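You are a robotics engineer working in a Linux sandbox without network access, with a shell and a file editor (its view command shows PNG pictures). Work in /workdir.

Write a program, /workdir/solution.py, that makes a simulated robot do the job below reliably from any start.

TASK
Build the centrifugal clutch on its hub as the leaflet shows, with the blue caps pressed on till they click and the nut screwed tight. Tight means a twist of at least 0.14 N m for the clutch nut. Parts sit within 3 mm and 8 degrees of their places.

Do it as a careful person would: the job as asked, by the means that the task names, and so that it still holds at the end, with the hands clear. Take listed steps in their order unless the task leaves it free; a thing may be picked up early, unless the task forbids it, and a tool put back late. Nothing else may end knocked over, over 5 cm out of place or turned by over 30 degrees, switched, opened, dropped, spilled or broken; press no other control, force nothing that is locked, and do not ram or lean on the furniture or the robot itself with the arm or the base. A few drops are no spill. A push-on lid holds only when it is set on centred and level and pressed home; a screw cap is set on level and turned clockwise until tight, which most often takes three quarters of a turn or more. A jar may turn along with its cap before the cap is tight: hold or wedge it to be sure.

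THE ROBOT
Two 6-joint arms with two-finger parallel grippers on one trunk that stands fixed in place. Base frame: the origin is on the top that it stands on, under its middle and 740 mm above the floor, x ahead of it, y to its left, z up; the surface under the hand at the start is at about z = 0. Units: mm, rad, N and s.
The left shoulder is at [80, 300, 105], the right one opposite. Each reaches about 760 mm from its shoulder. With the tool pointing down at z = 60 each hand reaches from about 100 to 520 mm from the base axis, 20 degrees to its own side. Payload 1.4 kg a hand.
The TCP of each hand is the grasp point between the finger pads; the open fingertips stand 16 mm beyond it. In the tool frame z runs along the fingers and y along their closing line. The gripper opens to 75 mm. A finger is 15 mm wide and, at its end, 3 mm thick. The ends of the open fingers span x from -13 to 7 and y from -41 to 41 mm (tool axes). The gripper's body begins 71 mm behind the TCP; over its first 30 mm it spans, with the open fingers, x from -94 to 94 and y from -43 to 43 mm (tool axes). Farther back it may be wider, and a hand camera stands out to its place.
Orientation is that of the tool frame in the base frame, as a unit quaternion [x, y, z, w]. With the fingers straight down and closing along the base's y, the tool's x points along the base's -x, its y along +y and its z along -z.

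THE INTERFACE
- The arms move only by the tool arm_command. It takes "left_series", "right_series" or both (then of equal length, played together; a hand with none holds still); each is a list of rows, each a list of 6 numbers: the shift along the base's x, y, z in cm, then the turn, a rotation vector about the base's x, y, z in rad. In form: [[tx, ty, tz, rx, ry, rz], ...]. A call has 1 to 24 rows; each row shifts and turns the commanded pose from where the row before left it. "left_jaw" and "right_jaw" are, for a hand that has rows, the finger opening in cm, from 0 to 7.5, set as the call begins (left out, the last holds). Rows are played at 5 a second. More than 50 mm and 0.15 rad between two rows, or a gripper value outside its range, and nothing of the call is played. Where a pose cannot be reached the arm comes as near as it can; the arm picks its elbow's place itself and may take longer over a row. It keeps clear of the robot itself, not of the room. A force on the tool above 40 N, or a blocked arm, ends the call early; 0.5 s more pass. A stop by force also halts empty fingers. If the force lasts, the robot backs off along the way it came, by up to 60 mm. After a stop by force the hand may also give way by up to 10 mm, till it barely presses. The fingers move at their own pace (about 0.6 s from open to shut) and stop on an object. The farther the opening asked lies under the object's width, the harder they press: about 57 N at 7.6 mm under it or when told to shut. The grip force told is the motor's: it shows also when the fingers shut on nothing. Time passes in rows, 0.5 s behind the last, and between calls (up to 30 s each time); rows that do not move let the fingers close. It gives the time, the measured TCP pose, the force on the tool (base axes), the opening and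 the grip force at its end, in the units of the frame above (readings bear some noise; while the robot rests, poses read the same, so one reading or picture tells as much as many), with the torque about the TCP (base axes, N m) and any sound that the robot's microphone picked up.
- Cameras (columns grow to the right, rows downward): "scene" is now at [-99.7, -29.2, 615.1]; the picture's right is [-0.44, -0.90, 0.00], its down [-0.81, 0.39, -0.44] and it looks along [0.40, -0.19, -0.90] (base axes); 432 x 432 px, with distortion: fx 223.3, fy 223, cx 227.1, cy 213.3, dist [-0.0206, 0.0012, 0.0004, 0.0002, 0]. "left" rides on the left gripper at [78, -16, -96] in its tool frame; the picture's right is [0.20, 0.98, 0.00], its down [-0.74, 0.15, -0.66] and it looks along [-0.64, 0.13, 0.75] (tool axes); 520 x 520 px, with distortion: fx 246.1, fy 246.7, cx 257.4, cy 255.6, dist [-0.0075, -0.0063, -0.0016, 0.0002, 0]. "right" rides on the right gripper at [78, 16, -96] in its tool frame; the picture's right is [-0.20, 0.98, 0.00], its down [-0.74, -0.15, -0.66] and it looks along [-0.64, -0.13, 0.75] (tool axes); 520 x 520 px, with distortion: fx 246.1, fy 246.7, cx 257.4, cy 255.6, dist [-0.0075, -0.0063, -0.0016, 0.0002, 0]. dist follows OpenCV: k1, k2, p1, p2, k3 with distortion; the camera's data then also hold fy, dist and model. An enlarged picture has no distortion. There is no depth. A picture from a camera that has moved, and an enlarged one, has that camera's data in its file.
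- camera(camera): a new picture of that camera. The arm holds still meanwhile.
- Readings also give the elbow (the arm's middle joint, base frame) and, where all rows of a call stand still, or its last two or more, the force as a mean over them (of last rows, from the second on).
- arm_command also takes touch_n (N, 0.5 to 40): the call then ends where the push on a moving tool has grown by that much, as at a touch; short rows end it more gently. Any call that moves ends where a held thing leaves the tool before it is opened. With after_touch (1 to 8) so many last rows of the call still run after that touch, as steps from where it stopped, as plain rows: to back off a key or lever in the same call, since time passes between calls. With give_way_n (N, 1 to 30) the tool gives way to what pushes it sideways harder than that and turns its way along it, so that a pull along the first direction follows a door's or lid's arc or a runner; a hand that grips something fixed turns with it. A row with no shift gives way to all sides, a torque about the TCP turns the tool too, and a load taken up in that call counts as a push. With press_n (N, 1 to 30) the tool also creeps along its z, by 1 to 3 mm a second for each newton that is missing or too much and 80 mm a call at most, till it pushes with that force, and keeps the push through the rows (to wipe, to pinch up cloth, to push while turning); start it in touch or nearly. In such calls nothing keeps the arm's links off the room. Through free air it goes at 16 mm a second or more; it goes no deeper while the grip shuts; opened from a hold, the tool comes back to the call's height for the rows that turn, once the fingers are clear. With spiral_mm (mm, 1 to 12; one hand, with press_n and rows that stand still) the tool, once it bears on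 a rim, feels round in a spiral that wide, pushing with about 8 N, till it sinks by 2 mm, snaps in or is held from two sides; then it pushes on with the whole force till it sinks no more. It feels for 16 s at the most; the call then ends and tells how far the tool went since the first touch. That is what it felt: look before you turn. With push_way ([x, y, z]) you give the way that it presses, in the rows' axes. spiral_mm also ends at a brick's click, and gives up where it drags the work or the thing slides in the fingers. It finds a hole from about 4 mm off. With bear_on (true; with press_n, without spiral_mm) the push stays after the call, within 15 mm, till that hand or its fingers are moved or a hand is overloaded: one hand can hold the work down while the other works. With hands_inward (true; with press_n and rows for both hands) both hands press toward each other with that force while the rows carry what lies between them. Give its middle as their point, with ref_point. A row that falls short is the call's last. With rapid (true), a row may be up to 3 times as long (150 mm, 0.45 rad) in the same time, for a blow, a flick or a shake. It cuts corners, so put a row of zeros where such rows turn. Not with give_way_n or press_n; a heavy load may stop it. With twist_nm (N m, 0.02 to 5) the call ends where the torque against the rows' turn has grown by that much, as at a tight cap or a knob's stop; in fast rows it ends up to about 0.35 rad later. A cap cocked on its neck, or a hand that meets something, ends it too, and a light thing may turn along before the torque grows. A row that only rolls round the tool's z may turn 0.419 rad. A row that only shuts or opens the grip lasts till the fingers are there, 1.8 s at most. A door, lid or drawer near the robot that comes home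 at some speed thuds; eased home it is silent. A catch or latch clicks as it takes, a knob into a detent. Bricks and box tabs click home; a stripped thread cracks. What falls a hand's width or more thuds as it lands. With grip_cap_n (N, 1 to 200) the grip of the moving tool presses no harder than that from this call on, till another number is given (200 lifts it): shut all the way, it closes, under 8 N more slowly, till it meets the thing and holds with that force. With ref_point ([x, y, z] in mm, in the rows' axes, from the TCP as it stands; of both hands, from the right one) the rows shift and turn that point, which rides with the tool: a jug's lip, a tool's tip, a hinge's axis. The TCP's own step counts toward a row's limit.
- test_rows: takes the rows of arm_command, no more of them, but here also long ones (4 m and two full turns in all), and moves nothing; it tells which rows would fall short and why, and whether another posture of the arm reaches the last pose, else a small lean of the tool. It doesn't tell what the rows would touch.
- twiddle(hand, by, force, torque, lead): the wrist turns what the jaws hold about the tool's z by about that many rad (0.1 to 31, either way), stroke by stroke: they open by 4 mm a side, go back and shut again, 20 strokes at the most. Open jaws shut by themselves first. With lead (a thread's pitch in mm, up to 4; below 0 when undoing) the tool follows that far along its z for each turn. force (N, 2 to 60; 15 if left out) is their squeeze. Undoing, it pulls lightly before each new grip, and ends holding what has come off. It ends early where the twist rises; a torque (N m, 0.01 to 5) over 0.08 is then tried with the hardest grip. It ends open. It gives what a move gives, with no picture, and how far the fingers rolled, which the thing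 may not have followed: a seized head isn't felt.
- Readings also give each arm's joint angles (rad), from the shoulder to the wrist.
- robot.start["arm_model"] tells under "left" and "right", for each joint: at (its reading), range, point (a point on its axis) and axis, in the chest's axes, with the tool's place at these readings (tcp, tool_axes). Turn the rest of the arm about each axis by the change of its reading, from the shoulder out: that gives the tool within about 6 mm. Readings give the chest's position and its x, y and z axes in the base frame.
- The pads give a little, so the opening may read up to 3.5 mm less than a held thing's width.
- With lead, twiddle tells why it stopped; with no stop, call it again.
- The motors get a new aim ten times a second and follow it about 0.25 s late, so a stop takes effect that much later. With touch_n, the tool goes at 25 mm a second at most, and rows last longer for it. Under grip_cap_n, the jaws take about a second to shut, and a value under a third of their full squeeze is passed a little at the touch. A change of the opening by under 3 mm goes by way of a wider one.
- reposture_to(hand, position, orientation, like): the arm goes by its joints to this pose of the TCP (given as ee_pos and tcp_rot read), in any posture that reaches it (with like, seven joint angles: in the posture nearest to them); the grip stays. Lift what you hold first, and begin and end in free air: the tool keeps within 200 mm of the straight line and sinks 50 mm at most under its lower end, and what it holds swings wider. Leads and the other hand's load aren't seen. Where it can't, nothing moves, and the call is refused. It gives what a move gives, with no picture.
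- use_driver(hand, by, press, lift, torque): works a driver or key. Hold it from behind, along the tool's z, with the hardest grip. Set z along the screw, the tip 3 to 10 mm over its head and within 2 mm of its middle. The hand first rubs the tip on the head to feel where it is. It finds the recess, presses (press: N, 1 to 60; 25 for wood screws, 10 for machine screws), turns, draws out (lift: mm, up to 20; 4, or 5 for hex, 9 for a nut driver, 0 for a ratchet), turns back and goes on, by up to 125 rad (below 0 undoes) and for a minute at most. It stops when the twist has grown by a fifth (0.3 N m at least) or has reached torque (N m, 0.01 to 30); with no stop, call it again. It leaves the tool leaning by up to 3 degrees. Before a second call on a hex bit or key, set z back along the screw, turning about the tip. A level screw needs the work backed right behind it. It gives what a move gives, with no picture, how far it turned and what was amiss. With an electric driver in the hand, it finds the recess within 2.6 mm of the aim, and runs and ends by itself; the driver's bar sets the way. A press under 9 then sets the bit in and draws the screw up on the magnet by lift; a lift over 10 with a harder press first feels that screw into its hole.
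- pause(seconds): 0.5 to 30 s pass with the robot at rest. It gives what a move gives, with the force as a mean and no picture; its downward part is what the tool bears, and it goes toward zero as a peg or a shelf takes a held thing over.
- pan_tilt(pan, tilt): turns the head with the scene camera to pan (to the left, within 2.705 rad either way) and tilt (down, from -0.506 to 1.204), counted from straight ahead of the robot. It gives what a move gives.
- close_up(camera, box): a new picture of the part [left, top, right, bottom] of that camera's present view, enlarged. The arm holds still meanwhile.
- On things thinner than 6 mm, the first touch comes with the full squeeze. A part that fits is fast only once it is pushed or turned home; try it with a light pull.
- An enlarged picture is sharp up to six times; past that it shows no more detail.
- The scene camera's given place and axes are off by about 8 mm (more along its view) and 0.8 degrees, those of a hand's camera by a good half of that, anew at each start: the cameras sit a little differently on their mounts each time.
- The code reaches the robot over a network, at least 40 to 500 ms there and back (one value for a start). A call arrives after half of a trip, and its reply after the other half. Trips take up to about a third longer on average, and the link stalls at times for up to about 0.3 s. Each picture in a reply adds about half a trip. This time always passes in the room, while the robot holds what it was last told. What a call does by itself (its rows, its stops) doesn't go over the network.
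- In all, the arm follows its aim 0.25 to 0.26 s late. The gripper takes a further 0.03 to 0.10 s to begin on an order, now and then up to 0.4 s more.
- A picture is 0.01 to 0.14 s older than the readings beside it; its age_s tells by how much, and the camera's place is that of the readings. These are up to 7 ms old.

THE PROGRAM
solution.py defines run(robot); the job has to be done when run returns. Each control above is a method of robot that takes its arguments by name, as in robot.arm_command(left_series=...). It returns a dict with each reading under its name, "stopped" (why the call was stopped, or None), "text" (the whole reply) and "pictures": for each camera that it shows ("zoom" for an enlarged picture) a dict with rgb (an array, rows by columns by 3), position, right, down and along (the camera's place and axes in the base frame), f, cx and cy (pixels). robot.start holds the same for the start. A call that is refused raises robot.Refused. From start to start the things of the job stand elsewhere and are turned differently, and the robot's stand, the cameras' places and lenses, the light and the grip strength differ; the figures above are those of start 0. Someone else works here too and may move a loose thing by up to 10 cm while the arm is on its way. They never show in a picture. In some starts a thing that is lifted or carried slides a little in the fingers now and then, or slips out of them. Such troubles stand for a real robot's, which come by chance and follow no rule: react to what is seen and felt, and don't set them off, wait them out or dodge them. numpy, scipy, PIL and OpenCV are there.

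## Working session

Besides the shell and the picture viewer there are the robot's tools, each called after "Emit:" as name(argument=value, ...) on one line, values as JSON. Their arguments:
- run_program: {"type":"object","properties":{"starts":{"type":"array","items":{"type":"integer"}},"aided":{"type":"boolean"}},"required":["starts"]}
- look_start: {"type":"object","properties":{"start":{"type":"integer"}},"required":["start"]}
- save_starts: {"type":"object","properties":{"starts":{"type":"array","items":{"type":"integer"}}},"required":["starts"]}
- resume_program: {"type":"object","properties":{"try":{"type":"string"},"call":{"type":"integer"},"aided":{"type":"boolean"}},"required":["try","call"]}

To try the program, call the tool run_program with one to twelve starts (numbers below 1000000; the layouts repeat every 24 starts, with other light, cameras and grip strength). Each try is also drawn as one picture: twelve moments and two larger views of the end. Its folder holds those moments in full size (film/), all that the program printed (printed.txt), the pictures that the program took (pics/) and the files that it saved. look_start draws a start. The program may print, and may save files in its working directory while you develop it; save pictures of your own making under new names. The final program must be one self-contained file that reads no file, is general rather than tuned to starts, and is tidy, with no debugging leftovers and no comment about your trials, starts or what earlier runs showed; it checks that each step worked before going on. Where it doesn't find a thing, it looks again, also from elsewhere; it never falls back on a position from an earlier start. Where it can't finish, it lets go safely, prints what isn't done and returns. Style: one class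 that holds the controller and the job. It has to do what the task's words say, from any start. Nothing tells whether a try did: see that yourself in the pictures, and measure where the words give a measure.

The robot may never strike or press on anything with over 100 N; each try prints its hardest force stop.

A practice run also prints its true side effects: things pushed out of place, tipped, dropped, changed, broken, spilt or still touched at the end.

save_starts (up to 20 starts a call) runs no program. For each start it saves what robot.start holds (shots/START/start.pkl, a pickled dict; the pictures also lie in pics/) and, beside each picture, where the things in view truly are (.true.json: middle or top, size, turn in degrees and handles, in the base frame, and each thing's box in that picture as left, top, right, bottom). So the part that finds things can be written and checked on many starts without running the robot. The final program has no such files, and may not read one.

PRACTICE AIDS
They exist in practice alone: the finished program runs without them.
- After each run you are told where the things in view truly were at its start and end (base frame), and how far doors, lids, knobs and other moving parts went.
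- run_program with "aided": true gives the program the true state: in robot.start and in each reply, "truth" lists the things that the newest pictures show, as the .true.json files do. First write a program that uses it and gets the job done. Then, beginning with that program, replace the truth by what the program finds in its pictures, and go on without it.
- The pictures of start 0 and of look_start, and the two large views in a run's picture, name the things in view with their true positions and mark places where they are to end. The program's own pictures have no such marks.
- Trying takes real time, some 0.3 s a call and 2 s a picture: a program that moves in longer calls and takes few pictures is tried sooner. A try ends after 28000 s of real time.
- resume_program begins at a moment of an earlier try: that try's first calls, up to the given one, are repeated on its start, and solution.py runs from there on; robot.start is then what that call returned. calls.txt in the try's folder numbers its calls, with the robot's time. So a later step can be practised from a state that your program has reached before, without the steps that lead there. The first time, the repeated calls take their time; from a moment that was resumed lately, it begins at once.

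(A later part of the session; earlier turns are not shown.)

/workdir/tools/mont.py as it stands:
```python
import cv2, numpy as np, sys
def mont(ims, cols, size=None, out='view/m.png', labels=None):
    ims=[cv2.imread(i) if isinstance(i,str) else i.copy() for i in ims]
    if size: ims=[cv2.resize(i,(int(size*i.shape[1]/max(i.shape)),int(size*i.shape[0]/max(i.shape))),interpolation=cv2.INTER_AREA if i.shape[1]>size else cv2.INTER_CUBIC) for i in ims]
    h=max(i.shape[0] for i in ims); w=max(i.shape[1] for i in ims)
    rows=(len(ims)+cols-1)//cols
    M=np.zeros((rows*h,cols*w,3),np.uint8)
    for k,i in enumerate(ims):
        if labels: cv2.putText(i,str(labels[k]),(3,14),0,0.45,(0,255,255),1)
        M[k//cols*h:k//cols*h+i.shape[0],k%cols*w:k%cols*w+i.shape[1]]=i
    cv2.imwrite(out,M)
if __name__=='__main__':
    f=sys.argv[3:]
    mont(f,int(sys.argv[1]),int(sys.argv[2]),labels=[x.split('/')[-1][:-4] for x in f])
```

View /workdir/view/ends.png

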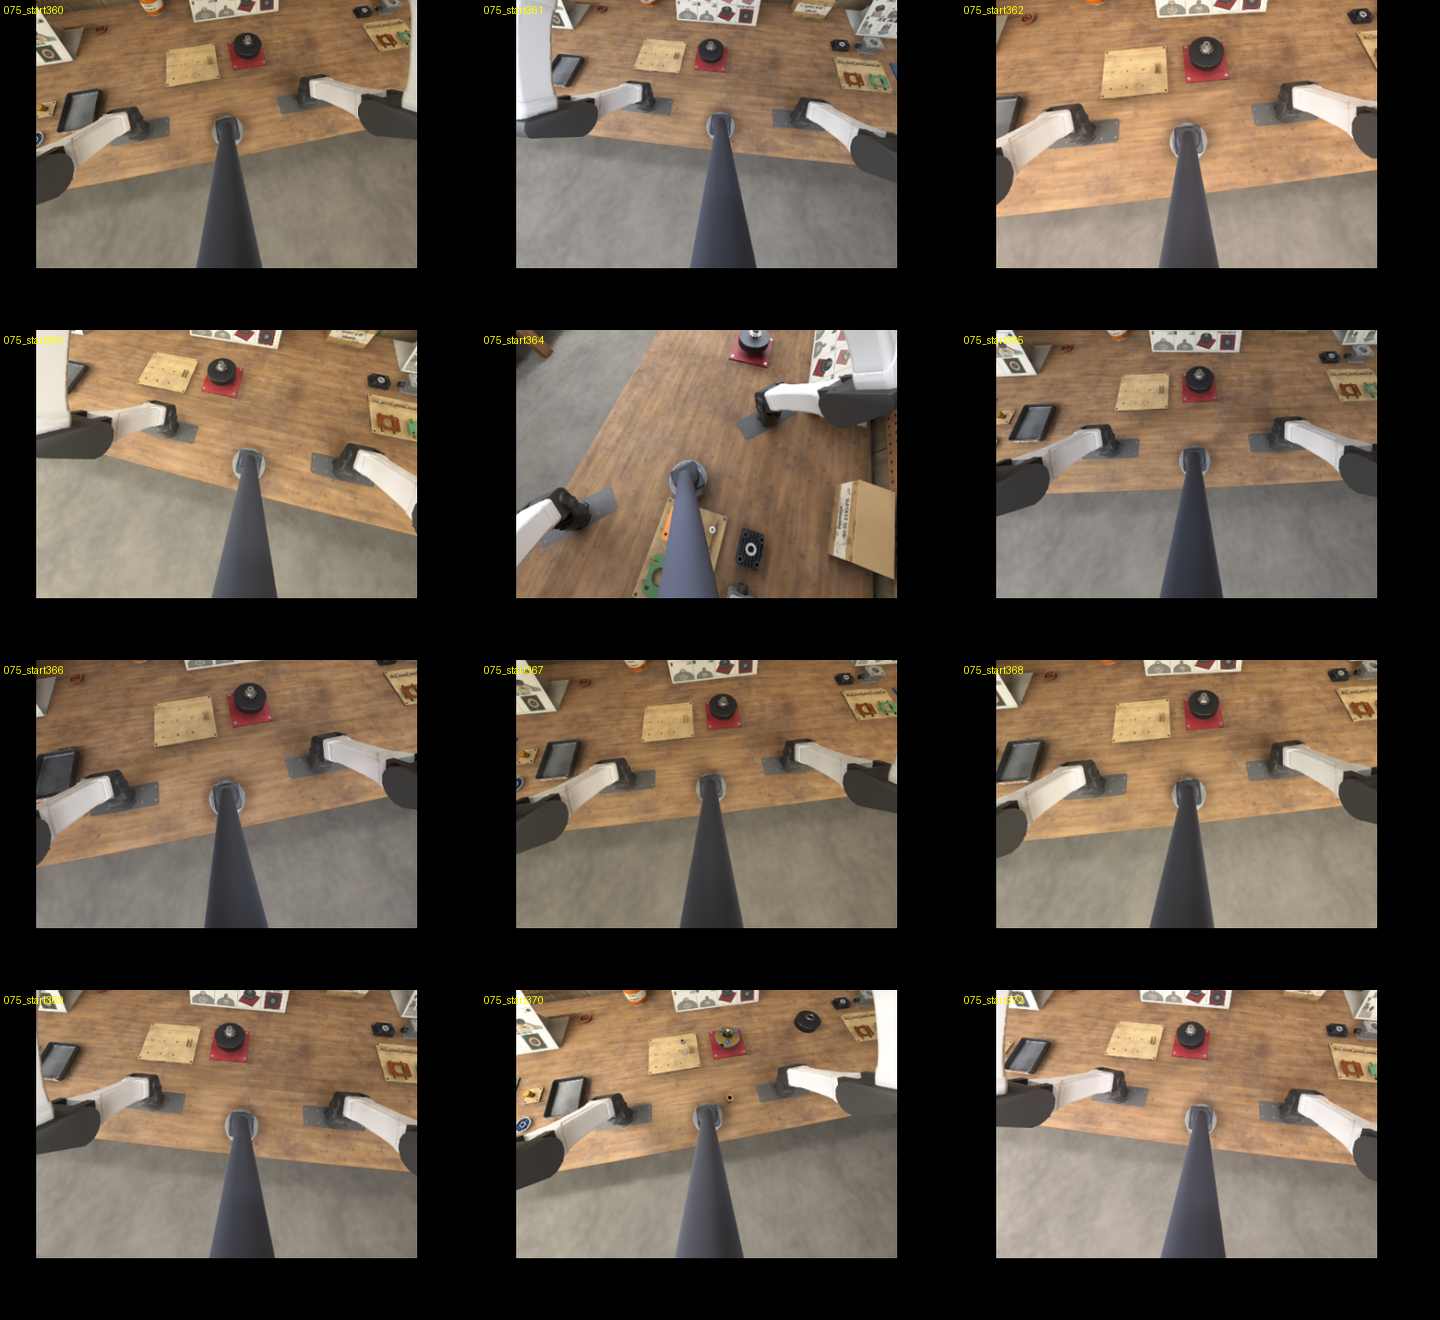

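```bash
cd /workdir && cat tools/pp.sh; d=$(ls -d */075_start370 2>/dev/null | head -1); echo $d; head -60 $d/printed.txt; ls $d/pics | grep scene.png | head -20
```

```text
#!/bin/bash
# pp.sh run first last cols size [pattern]: montage of the program's own pictures
cd /workdir; python3 tools/mont.py $4 $5 $(ls runs/$1/pics | grep png | grep -E "${6:-.}" | sort -n | awk -F_ -v a=$2 -v b=$3 -v d=runs/$1/pics/ '$1+0>=a && $1+0<=b {print d $0}')
runs/075_start370
Trying again: the bush is not where it was seen.
Trying again: the cap is not seen on its seat.
Trying again: no cap is to be seen.
Trying again: no cap is to be seen.
Trying again: no cap is to be seen.
Trying again: no cap is to be seen.
Trying again: no cap is to be seen.
Trying again: the left arm would meet the robot's body.
Trying again: no cap is to be seen.
Trying again: no cap is to be seen.
Trying again: no cap is to be seen.
Trying again: no cap is to be seen.
Trying again: no cap is to be seen.
Trying again: the left arm would meet the robot's body.
Trying again: no cap is to be seen.
Trying again: no cap is to be seen.
Trying again: no cap is to be seen.
Trying again: the right arm would meet the robot's body.
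Not done: 1 x cap not fitted; 1 x bearing not fitted; 1 x drum not fitted; 1 x washer not fitted; 1 x nut not fitted.
000_scene.png
007_scene.png
009_scene.png
014_scene.png
039_scene.png
1087_scene.png
1271_scene.png
1463_scene.png
1527_scene.png
1729_scene.png
1920_scene.png
2114_scene.png
2312_scene.png
2508_scene.png
2677_scene.png
2868_scene.png
3054_scene.png
3226_scene.png
434_scene.png
516_scene.png
```

```bash
cd /workdir && ls runs/075_start370/pics | grep png | sort -n | awk -F_ '$1+0>=380 && $1+0<=440' | tr '\n' ' '; tools/pp.sh 075_start370 395 440 6 260; grep -n "" runs/075_start370/calls.txt | sed -n 370,440p | cut -c1-200
```

```text
381_zoom.png 382_zoom.png 391_zoom.png 392_zoom.png 394_zoom.png 402_zoom.png 403_zoom.png 405_zoom.png 409_zoom.png 411_zoom.png 413_zoom.png 414_zoom.png 423_zoom.png 424_zoom.png 425_zoom.png 430_zoom.png 431_zoom.png 432_zoom.png 434_scene.png 435_zoom.png 436_zoom.png 437_zoom.png 438_zoom.png 439_zoom.png 440_zoom.png 370:370 468.2 s arm_command
371:371 469.9 s arm_command
372:372 471.4 s arm_command
373:373 471.7 s close_up
374:374 474.9 s arm_command
375:375 475.1 s close_up
376:376 477.2 s arm_command
377:377 477.4 s close_up
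378:378 477.8 s close_up
379:379 479.0 s arm_command
380:380 479.9 s arm_command
381:381 480.9 s arm_command
382:382 482.4 s arm_command
383:383 483.5 s arm_command
384:384 484.5 s arm_command
385:385 485.8 s arm_command
386:386 487.5 s arm_command
387:387 487.8 s close_up
388:388 488.3 s close_up
389:389 488.7 s close_up
390:390 489.9 s arm_command
391:391 491.7 s arm_command
392:392 495.7 s arm_command
393:393 495.9 s close_up
394:394 496.5 s close_up
395:395 496.9 s close_up
396:396 500.9 s arm_command
397:397 501.1 s camera
398:398 501.4 s close_up
399:399 501.7 s close_up
400:400 502.0 s close_up
401:401 502.3 s close_up
402:402 502.6 s close_up
403:403 502.9 s close_up
404:404 503.3 s close_up
405:405 503.6 s close_up
406:406 503.9 s close_up
407:407 504.1 s close_up
408:408 504.5 s close_up
409:409 504.8 s close_up
410:410 505.1 s close_up
411:411 505.5 s close_up
412:412 529.2 s arm_command
413:413 529.5 s camera
414:414 529.8 s close_up
415:415 530.1 s close_up
416:416 530.4 s close_up
417:417 530.7 s close_up
418:418 531.1 s close_up
419:419 538.8 s close_up
420:420 549.2 s arm_command
421:421 549.4 s close_up
422:422 549.8 s close_up
423:423 551.3 s arm_command
424:424 551.5 s close_up
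425:425 553.1 s arm_command
426:426 554.6 s arm_command
427:427 556.1 s arm_command
428:428 556.3 s close_up
429:429 562.1 s arm_command
430:430 564.4 s arm_command
431:431 566.1 s arm_command
432:432 567.1 s arm_command
433:433 568.4 s arm_command
434:434 570.2 s arm_command
435:435 573.1 s arm_command
436:436 573.3 s camera
437:437 573.6 s close_up
438:438 573.9 s close_up
439:439 574.2 s close_up
440:440 574.5 s close_up
```

View /workdir/view/m.png

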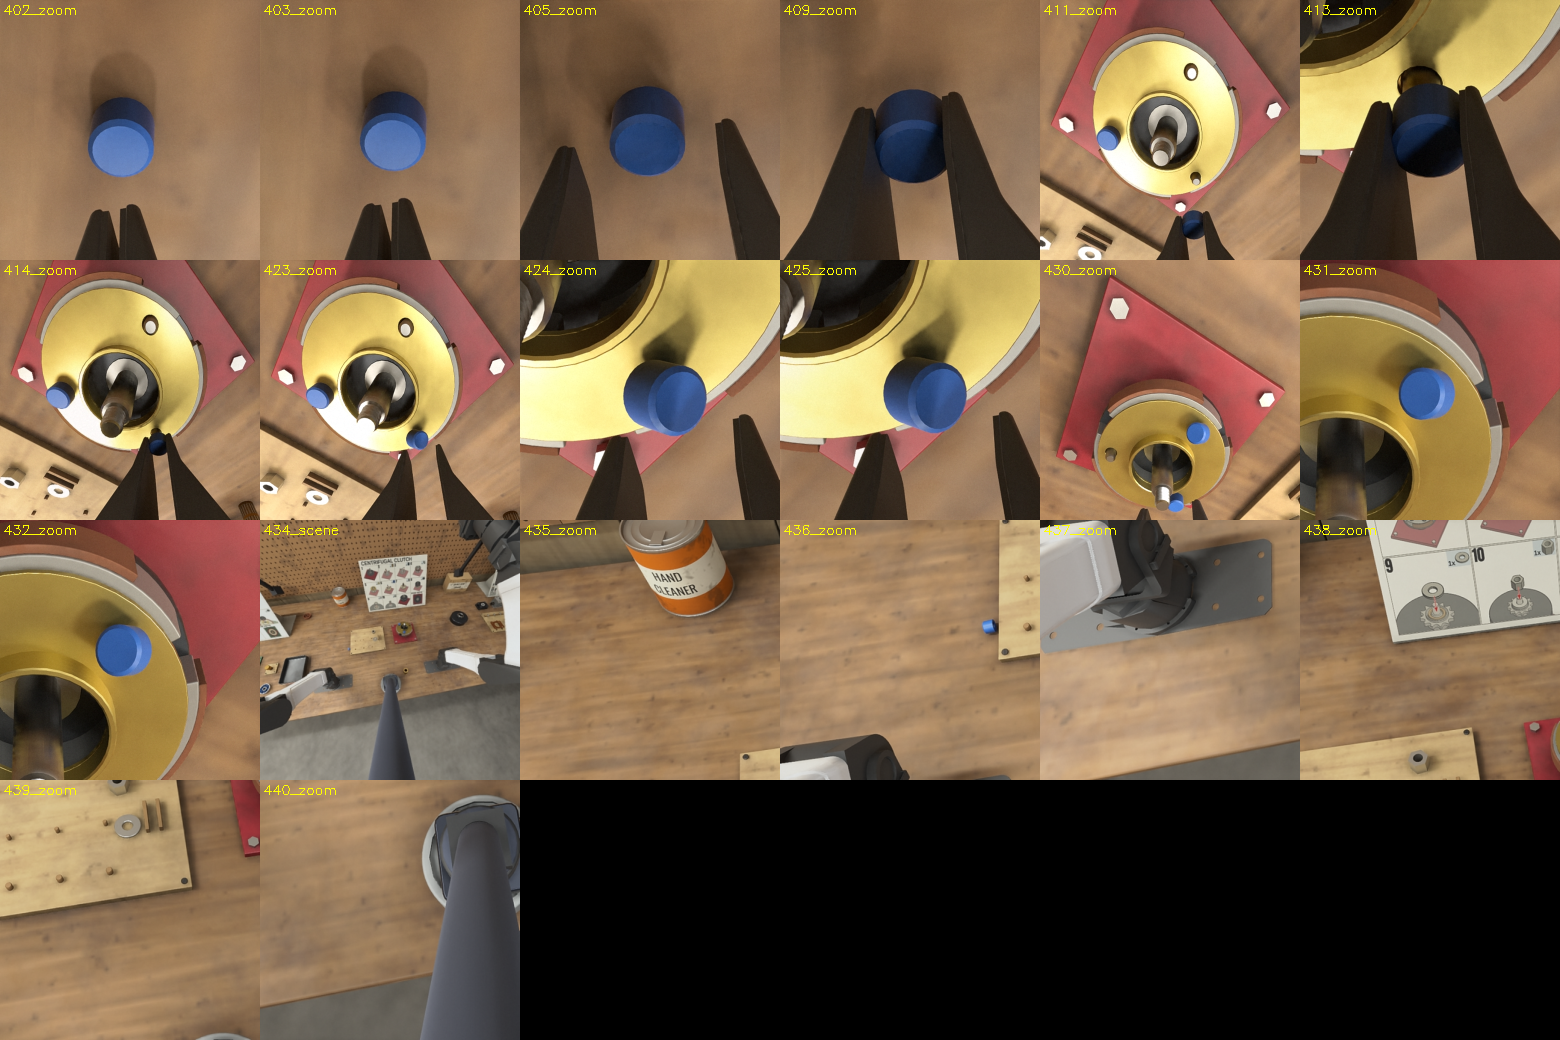

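```bash
cd /workdir && tools/pp.sh 075_start370 445 530 8 200; grep -n "not seen on its seat" src/*.py; grep -n "def " src/job*.py 2>/dev/null | head -100; ls src
```

```text
src/e_job.py:750:            raise RuntimeError(f"the {part.name} is not seen on its seat")
a_geom.py
b_models.py
c_arm.py
d_survey.py
e_job.py
```

View /workdir/view/m.png

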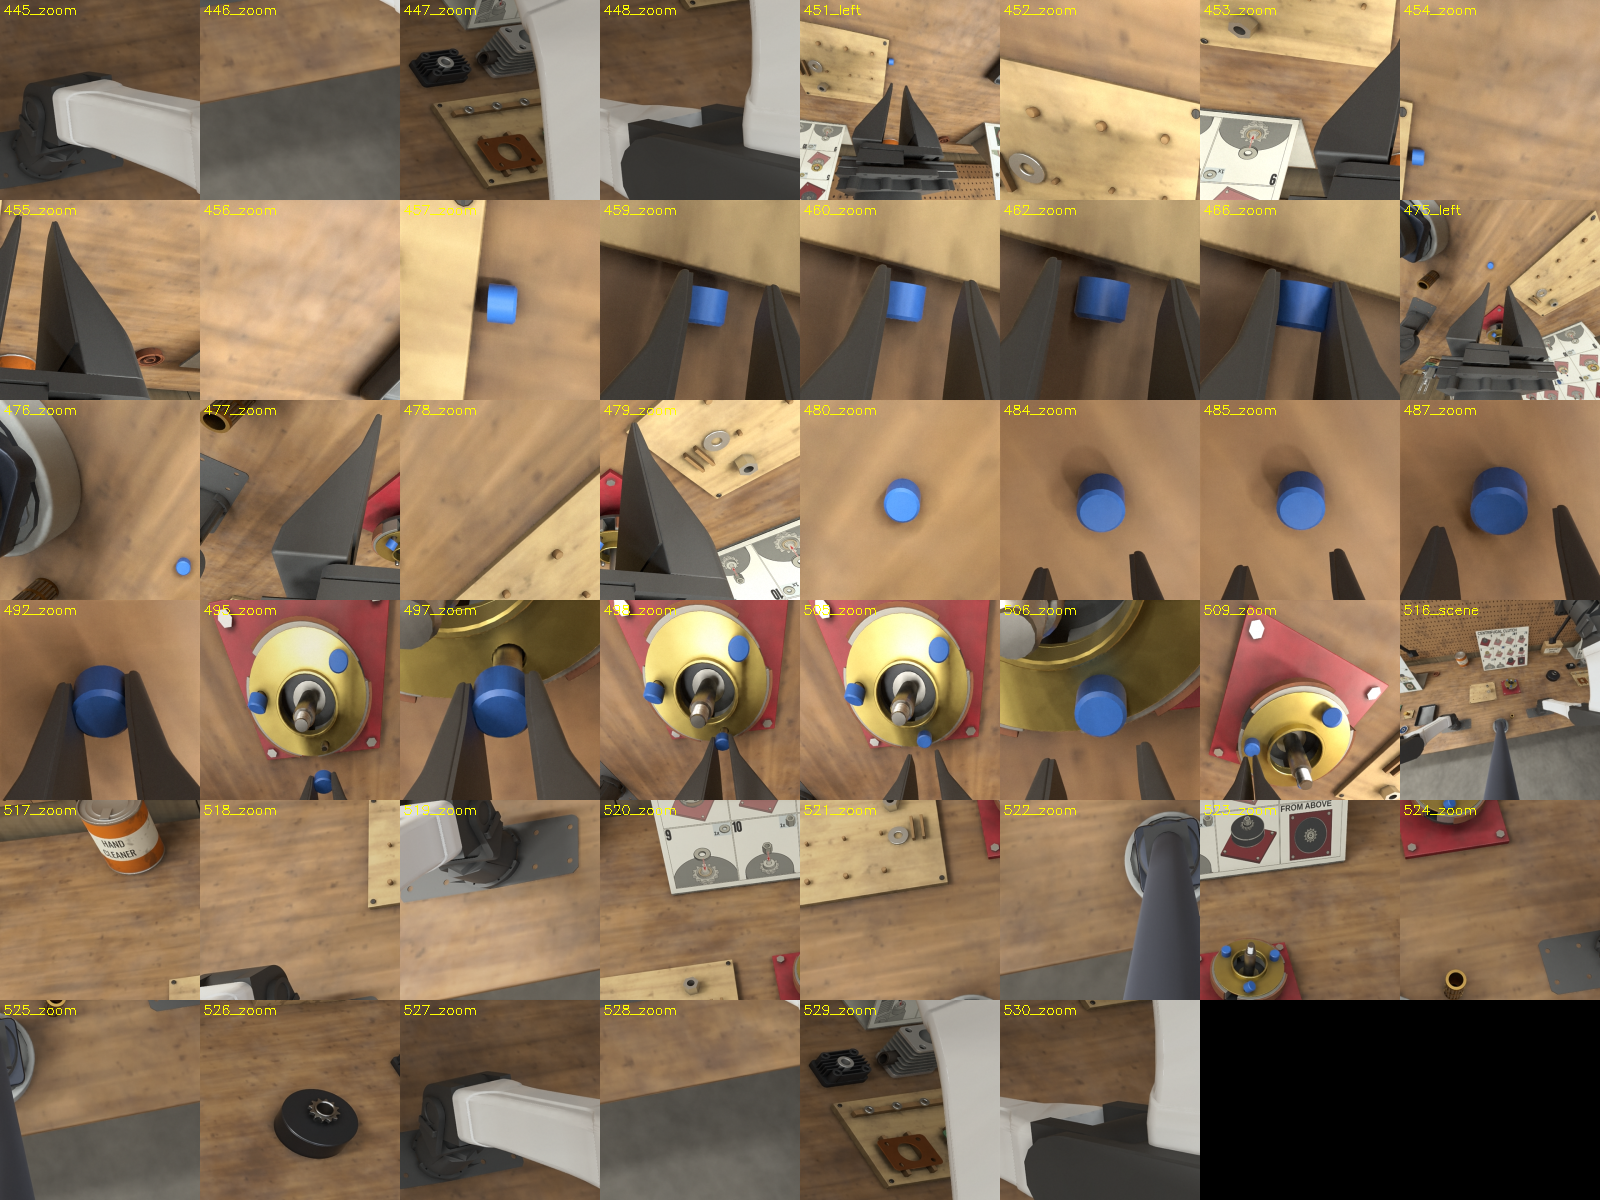

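```bash
cd /workdir && grep -n "    def " src/e_job.py; sed -n 640,900p src/e_job.py
```

```text
15:    def __init__(self, robot):
28:    def new_arm(self, side):
39:    def read_tool(self, arm):
43:    def tool(self, arm):
46:    def opening(self, arm):
49:    def take_reading(self, arm, reading):
60:    def play(self, arm, aims, jaw=None, **options):
75:    def take_up_lag(self, arm):
80:    def relax(self, arm):
84:    def way_through(self, arm, postures):
89:    def is_allowed(self, arm, postures):
97:    def glide(self, arm, postures, **options):
103:    def slide(self, arm, by, pace):
108:    def settle(self, arm, point, goal, within, tries=6):
116:    def blocks(self, without=None):
122:    def route(self, arm, target, spare):
147:    def travel(self, arm, target, **options):
159:    def rise(self, arm, *heights):
163:    def rest(self, but=None):
172:    def enlarge(self, camera, whole, pixels):
181:    def hand_view(self, arm, form, T, margin):
187:    def hand(self, arm):
192:    def mask_hand(self, arm, view):
197:    def mask_fitted(self, name, view):
203:    def find_fingers(self, arm):
213:    def sight(self, arm, form, where, spread, grain, others, turns, least):
220:        def expected(error):
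252:    def built(self, base, without=None):
255:    def sight_hub(self, arm, *covers):
270:    def sight_part(self, arm, part, spread, any_turn=False, cocked=False):
284:    def is_reversed(self, arm, part):
298:    def sight_load(self, arm):
318:    def look_at(self, arm, point):
332:    def take_over(self, arm):
339:    def nearest_arm(self, point):
344:    def whole_view(self, camera):
347:    def tiled_view(self, camera, whole, points, stride):
356:    def find_hub(self):
379:    def free_seats(self, name):
383:    def bench_colour(self, whole):
389:    def rank(self, parts):
396:    def remember(self, name, T, merit):
399:    def forget(self, part):
403:    def doubts(self, part):
407:    def survey(self):
424:    def survey_by_hand(self, name, point):
462:    def seek(self, name):
490:    def pose_costs(self, arm, poses, opening, rise, without=None):
512:    def plan(self, arm, part, places, rise, leans=LEANS):
525:    def plan_fitting(self, parts):
534:    def plan_relay(self, parts, tipped):
550:    def plan_drag(self, part):
566:    def free_places(self, name, tipped):
579:    def stroke(self, arm):
586:    def screwing_arm(self):
589:    def best_turn(self, arm, place, grasp, rise):
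598:    def check_grip(self, arm):
602:    def pick(self, plan):
649:    def drag(self, plan):
666:    def let_go(self, arm, opening):
677:    def load_foot(self, arm):
681:    def lower_to(self, arm, height, beyond, within):
698:    def hover(self, arm, seat, height):
714:    def set_down(self, arm, place, grasp):
725:    def put_on(self, plan):
752:    def inspect(self, arm, name):
775:    def clicked(self):
779:    def press_cap(self, cap):
801:    def turn_nut(self, arm, seats, height, **options):
806:    def start_thread(self, arm):
821:    def tighten(self, nut):
860:    def clear_hands(self):
873:    def insist(self, action, *arguments, tries):
889:    def free_up(self, part):
901:    def fit_one(self, name, left):
924:    def build(self):
939:    def shortcomings(self):
943:    def withdraw(self):
947:    def run(self):
            self.check_grip(arm)
            self.slide(arm, (14 + sort.sag / 2) * Z, 7)
            self.sight_load(arm)
        except RuntimeError:
            self.glide(arm, [joints_to_reach(arm, target)])
            self.let_go(arm, wide)
            raise
        return True

    def drag(self, plan):
        """Draw a part along the bench. Where it ends up has to be seen afresh."""
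        arm, part, expected = plan.arm, plan.part, middle(plan.part)
        self.take_over(arm)
        self.travel(arm, raised(arm, plan.touch, plan.touch[2, 3] + 25), jaw=40)
        self.forget(part)
        if not self.sight_part(arm, part, 5, any_turn=True):
            raise RuntimeError(f"the {part.name} is not where it was seen")
        above = shift(*middle(part) - expected + 3 * Z) @ plan.touch
        self.glide(arm, [joints_to_reach(arm, above)], jaw=1)
        self.settle(arm, BETWEEN_TIPS, apply(above, BETWEEN_TIPS), 1.5)
        note("DRAG", step_of(inv(above) @ self.tool(arm)), plan.way)
        shares = np.r_[0, 0, np.linspace(0, 1, 12)]
        self.glide(arm, [joints_to_reach(arm, shift(*plan.way * share - 16 * Z) @ above) for share in shares])
        self.rise(arm, 5, 15, 35)
        self.unsure = True

    def let_go(self, arm, opening):
        """Take the load off the fingers, open them and draw them up."""
        arm.part = None
        self.relax(arm)
        if norm(self.reading[arm.side + "_torque"][:2]) > 0.8:  # a finger is wedged
            self.slide(arm, 6 * Z, 3)
        if arm.shut:
            self.play(arm, [arm.aim] * 2, jaw=max(opening, self.opening(arm) + 4), grip_cap_n=200)
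        self.rise(arm, 6, 14, 30)
        self.take_up_lag(arm)

    def load_foot(self, arm):
        """The middle of the held part's foot, in the tool frame."""
        return apply(inv(arm.grasp), KINDS[arm.part.name].foot)

    def lower_to(self, arm, height, beyond, within):
        """Lower the held part to a height; where it catches, ease it round under a light push."""
        point = self.load_foot(arm)
        above = apply(self.tool(arm), point)
        aimed = apply(true_tool(arm, joints_for(arm.foot, arm.aim), arm.error), point)
        self.slide(arm, (height - beyond - aimed[2]) * Z, 5)
        for radius in (5, 7.5, None):
            note("lowered", height, apply(self.tool(arm), point)[2], self.reading[arm.side + "_ft_force"], self.opening(arm))
            self.check_grip(arm)
            foot = apply(self.tool(arm), point)
            if foot[2] < height + within:
                return norm((foot - above)[:2]) < 7
            if radius:
                circle = [shift(*polar(radius, angle), 0) @ arm.aim for angle in np.arange(12) * np.pi / 4]
                self.play(arm, circle + [arm.aim])
        return False

    def hover(self, arm, seat, height):
        """Hold the part level and right above its seat, with its foot at a height."""
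        above = shift(0, 0, height - seat[2, 3]) @ seat
        for _ in range(3):
            T = above @ arm.grasp
            self.glide(arm, ladder(arm, T, np.linspace(self.tool(arm)[2, 3], T[2, 3], 3)))
            self.sight_load(arm)
            self.sight_hub(arm)
            askew = norm(rotvec(inv(above @ arm.grasp) @ self.tool(arm)))
            if askew < DEG:
                break
        if askew > 4 * DEG:
            raise RuntimeError(f"the {arm.side} arm cannot hold the {arm.part.name} level over its seat")
        self.settle(arm, self.load_foot(arm), apply(above, KINDS[arm.part.name].foot), 0.6)
        note("settled", step_of(inv(above) @ self.tool(arm) @ inv(arm.grasp)))

    def set_down(self, arm, place, grasp):
        """Stand the held part on the bench, with the hand as it is in that grasp."""
        part, target = arm.part, self.best_turn(arm, place, grasp, 15) @ grasp
        sag = KINDS[part.name].sag
        self.travel(arm, shift(0, 0, 18 + sag) @ target)
        self.check_grip(arm)
        self.slide(arm, (target[2, 3] - self.tool(arm)[2, 3] - 4 - sag / 2) * Z, 6)
        note("SETDOWN", angle_between((self.tool(arm) @ inv(arm.grasp))[:3, 2], Z) / DEG, lowest(Record(name=part.name, pose=self.tool(arm) @ inv(arm.grasp))), self.tool(arm)[2, :3], self.reading[arm.side + "_ft_force"])
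        self.let_go(arm, max(arm.width, KINDS[part.name].width) + 11)
        self.remember(part.name, place, 1 if upright(part) and not self.unsure else SURE)

    def put_on(self, plan):
        """Lower the held part onto its seat, let it go and see how it sits."""
        arm, part, step = plan.arm, plan.part, STEPS[plan.part.name]
        height, nut = plan.place[2, 3], part.name == "nut"
        lift = KINDS[part.name].sag - height
        seat = self.stroke(arm)[0] if nut else self.best_turn(arm, plan.place, arm.grasp, step.entries[0] + 4 + lift)
        high = shift(0, 0, SHAFT_TOP + 14 + lift) @ seat @ arm.grasp
        self.travel(arm, raised(arm, high, high[2, 3]))
        if KINDS[part.name].span > 30:
            self.sight_load(arm)
        self.check_grip(arm)
        self.sight_hub(arm)
        self.heard, self.unchecked_seat = "", self.free_seats(part.name)[plan.index]
        for nearer in (0, 0, 1.5, -1.5):  # a camera judges worst how far away a thing is
            self.hover(arm, shift(*nearer * unit(high[:2, 0]), 0) @ seat, step.entries[0] + 2.5)
            if self.start_thread(arm) if nut else all(self.lower_to(arm, entry - 4, 6, 0.5) for entry in step.entries):
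                break
            self.rise(arm, 0, 10)
        else:
            raise RuntimeError(f"the {part.name} does not go on")
        push, play = (3.5, 3.8) if part.name == "shoe" else (7, 5)  # inside a shoe, a finger is near the shaft
        if not nut:
            self.lower_to(arm, height + step.short, push, 3)
        self.let_go(arm, arm.width + play)
        if not self.inspect(arm, part.name):
            raise RuntimeError(f"the {part.name} is not seen on its seat")

    def inspect(self, arm, name):
        """Look for a part on the seat last worked at. It counts as fitted if it sits right, and else as still loose."""
        seat, leeway = self.unchecked_seat, STEPS[name].short * (name in ("washer", "nut"))
        right = Record(name=name, pose=self.hub @ STEPS[name].seats[seat], seat=seat, clicked=self.clicked())
        part = Record(name=name, pose=shift(0, 0, leeway) @ right.pose)
        self.sight_hub(arm, right)
        if not self.sight_part(arm, part, 2.5, any_turn=name != "plate"):
            part.pose = shift(0, 0, 2) @ part.pose
            if not self.sight_part(arm, part, 2.5, any_turn=name != "plate", cocked=True):
                return False
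        if name == "washer" and any(self.sight_part(arm, each, 0.5) for each in self.fitted if each.name == "bearing"):
            return False  # a washer would hide the bearing: that was the drum's boss
        off, self.unchecked_seat = middle(part) - middle(right), None
        note("INSPECT", name, off, angle_between(part.pose[:3, 2], Z) / DEG)
        if norm(off[:2]) < 5 and off[2] < 4 + leeway and part.pose[2, 2] > np.cos(7 * DEG):
            right.pose = part.pose if name == "nut" else right.pose
            self.fitted.append(right)
        else:
            self.remember(name, part.pose, 1)
        return True

    # ------------------------------------------------------------ the caps and the nut

    def clicked(self):
        """Whether a cap was heard to snap on, and not to pop off again."""
        return max(self.heard.rfind("snap"), self.heard.rfind("click")) > self.heard.rfind("pop")

    def press_cap(self, cap):
        """Press a cap with the shut fingertips till it clicks, or firmly if it has clicked before."""
        targets = cap.pose @ turns_of(ROUND) @ leaning(0, (KINDS["cap"].height + 5) * Z)
        arm = min(self.arms, key=lambda arm: self.pose_costs(arm, targets, 3, 6, cap).min() + arm.resting)
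        self.take_over(arm)
        target, self.heard = targets[self.pose_costs(arm, targets, 3, 6, cap).argmin()], ""
        self.travel(arm, shift(0, 0, 6) @ target, jaw=3)
        self.sight_hub(arm)
        self.glide(arm, [joints_to_reach(arm, target)])
        self.settle(arm, BETWEEN_TIPS, apply(target, BETWEEN_TIPS), 1)
        idle = self.reading[arm.side + "_ft_force"][2]
        for _ in range(10):
            self.slide(arm, -7 * Z, 3)
            note("pressed", step_of(inv(target) @ self.tool(arm)), self.reading[arm.side + "_ft_force"])
            if self.clicked() or abs(self.reading[arm.side + "_ft_force"][2] - idle) > (16 if cap.clicked else 20):
                break
        self.rise(arm, 0, 10, 20)
        cap.clicked |= self.clicked()
        if not cap.clicked:
            raise RuntimeError("a cap has not clicked")
        return True

    def turn_nut(self, arm, seats, height, **options):
        """Lead the fingers through these turns of the nut, with its foot at a height."""
        joints = joints_to_reach(arm, shift(0, 0, height - seats[0][2, 3]) @ seats @ arm.grasp)
        return self.play(arm, [tool_at(arm.foot, each) for each in np.clip(joints, *JOINT_RANGE)], **options)

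    def start_thread(self, arm):
        """Set the nut on the shaft, give it a first turn, and try with a light pull whether it has caught."""
        stroke = self.stroke(arm)
        stroke = stroke[norm((stroke @ arm.grasp - self.tool(arm))[:, :3, 0]).argmin():]
        top = stroke[0][2, 3] + STEPS["nut"].short
        self.lower_to(arm, top, 4, 1.5)
        if self.turn_nut(arm, stroke, top - 4, twist_nm=0.3):
            self.slide(arm, 12 * Z, 6)
            note("pulled", apply(self.tool(arm), self.load_foot(arm))[2], self.reading[arm.side + "_ft_force"])
            if apply(self.tool(arm), self.load_foot(arm))[2] < top + 3.5:
                return True
        done = norm((stroke @ arm.grasp - self.tool(arm))[:, :3, 0]).argmin()
        self.turn_nut(arm, stroke[done::-1], top + 6)
        return False

    def tighten(self, nut):
        """Run the nut down stroke by stroke till it stands firm against the wrist."""
        arm = self.screwing_arm()
        self.take_over(arm)
        stroke, arm.grasp = self.stroke(arm), NUT_GRASP
        self.travel(arm, raised(arm, stroke[0] @ arm.grasp, SHAFT_TOP + 42))
        self.play(arm, [arm.aim], jaw=32, grip_cap_n=200)
        self.sight_hub(arm)
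        self.glide(arm, ladder(arm, stroke[0] @ arm.grasp, nut.pose[2, 3] + np.array([36, 28, 21])))
        at, limit, idle = 0, 0.25, 0.05
        for _ in range(40):
            self.sight_part(arm, nut, 1, any_turn=True)
            height = np.clip(nut.pose[2, 3], stroke[0][2, 3], stroke[0][2, 3] + 8) - PITCH / 2
            start = np.abs(wrap(heading(stroke[:12, :2, 0].T) - heading(nut.pose[:, 0]), np.pi / 3)).argmin()
            back = np.linspace(at, start, abs(at - start) // 4 + 2).round().astype(int)
            self.turn_nut(arm, stroke[[*back[1:], start]], height, rapid=True)
            self.take_up_lag(arm)
            self.turn_nut(arm, stroke[[start]], height, jaw=0)
            if abs(self.opening(arm) - KINDS["nut"].width) > 4:
                raise RuntimeError("the nut is not between the fingers")
            tight = False
            if self.turn_nut(arm, stroke[start + 1:], height, twist_nm=limit):
                idle = self.reading[arm.side + "_torque"][2]
            else:
                self.play(arm, [self.hub @ spin(-turn * DEG) @ inv(self.hub) @ arm.aim for turn in (3.5, 7, 7, 7)])
                tight, limit = self.reading[arm.side + "_torque"][2] - idle > TIGHT, min(limit + 0.03, 0.4)
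            note("stroke", start, nut.pose[2, 3], self.opening(arm), idle, self.reading[arm.side + "_torque"][2], self.reading[arm.side + "_ft_force"])
            nut.pose = pose(self.tool(arm) @ inv(arm.grasp), apply(self.hub, height * Z))
            if tight:
                self.let_go(arm, 32)
                if height > stroke[0][2, 3] + 4:
                    raise RuntimeError("the nut binds above its seat")
                return True
            self.play(arm, [arm.aim], jaw=32)
            at = norm((stroke - nut.pose)[:, :3, 0]).argmin()
        raise RuntimeError("the nut does not get tight")

    # ------------------------------------------------------------ the whole job

    def clear_hands(self):
        """Set down what a hand still holds, and open fingers that are shut on something."""
        for arm in self.arms:
            if arm.part:
                self.relax(arm)
            if arm.part and self.opening(arm) > 3:
                arm.width = self.opening(arm) + 1
                places = self.free_places(arm.part.name, tipping(arm.part.pose))
                puts = np.array(places)[:, None] @ KINDS[arm.part.name].turns @ arm.grasp
                self.set_down(arm, places[self.pose_costs(arm, puts, arm.width, 15).min(1).argmin()], arm.grasp)
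            elif not arm.resting:
                self.let_go(arm, 20)

    def insist(self, action, *arguments, tries):
        """Repeat an action till it has worked. After a mishap, clear the hands and trust nothing seen before."""
        for _ in range(tries):
            try:
                if self.unsure:
                    self.clear_hands()
                if action(*arguments):
                    self.mishaps, self.relays, self.unsure = [], 0, False
                    return True
            except (RuntimeError, ValueError, IndexError, cv2.error, self.robot.Refused) as trouble:
                print(f"Trying again: {trouble}.")
                note("TROUBLE", trouble)
                self.mishaps += [self.tool(arm) for arm in self.arms if not arm.resting]
                self.unsure = True
        return False

    def free_up(self, part):
        """Draw a part that no hand can take away from there, or else have a closer look at it."""
        plan = self.plan_drag(part) if part.by_hand or part.merit > PLAIN else cheapest([])
        if plan.cost < np.inf:
            self.drag(plan)
        elif not part.by_hand:
            part.merit = SURE
        else:
            self.forget(part)
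            self.mirages.append(part)
            raise RuntimeError(f"no hand gets at a {part.name}")
```

```bash
cd /workdir && p=runs/075_start370/pics; python3 tools/mont.py 4 400 $p/423_zoom.png $p/424_zoom.png $p/430_zoom.png $p/431_zoom.png $p/495_zoom.png $p/505_zoom.png $p/509_zoom.png $p/523_zoom.png; ls runs/075_start370; ls tools
```

```text
calls.txt
film
film.png
pics
printed.txt
solution.py
__pycache__
assemble.py
at.py
ba0.py
board.py
cal.py
cl.py
cock.py
crops.py
det.py
det2.py
det3.py
det4.py
dev.py
ed.py
ends.py
fake.py
firstsight.py
fitfinger.py
fithub.py
fitparts.py
fitparts2.py
geofit.py
harness.py
hdet.py
hubs.py
hv.py
jigtest.py
kin.py
kincal.py
kincal2.py
kincal3.py
lean.py
lg.py
lib.py
mkposes.py
mont.py
mos.py
offline.py
plantest.py
plantest2.py
pp.sh
rel.py
rel2.py
resv.py
rev.py
scale.py
selfc.py
selfc2.py
sh.sh
shoefit.py
shoeplan.py
sol_aided0.py
stat.py_
stub_fresh.py
t1.py
t276.py
t276b.py
t276c.py
t276d.py
t276e.py
t7.py
tb.sh
tr.sh
v.sh
vw.py
wr.py
```

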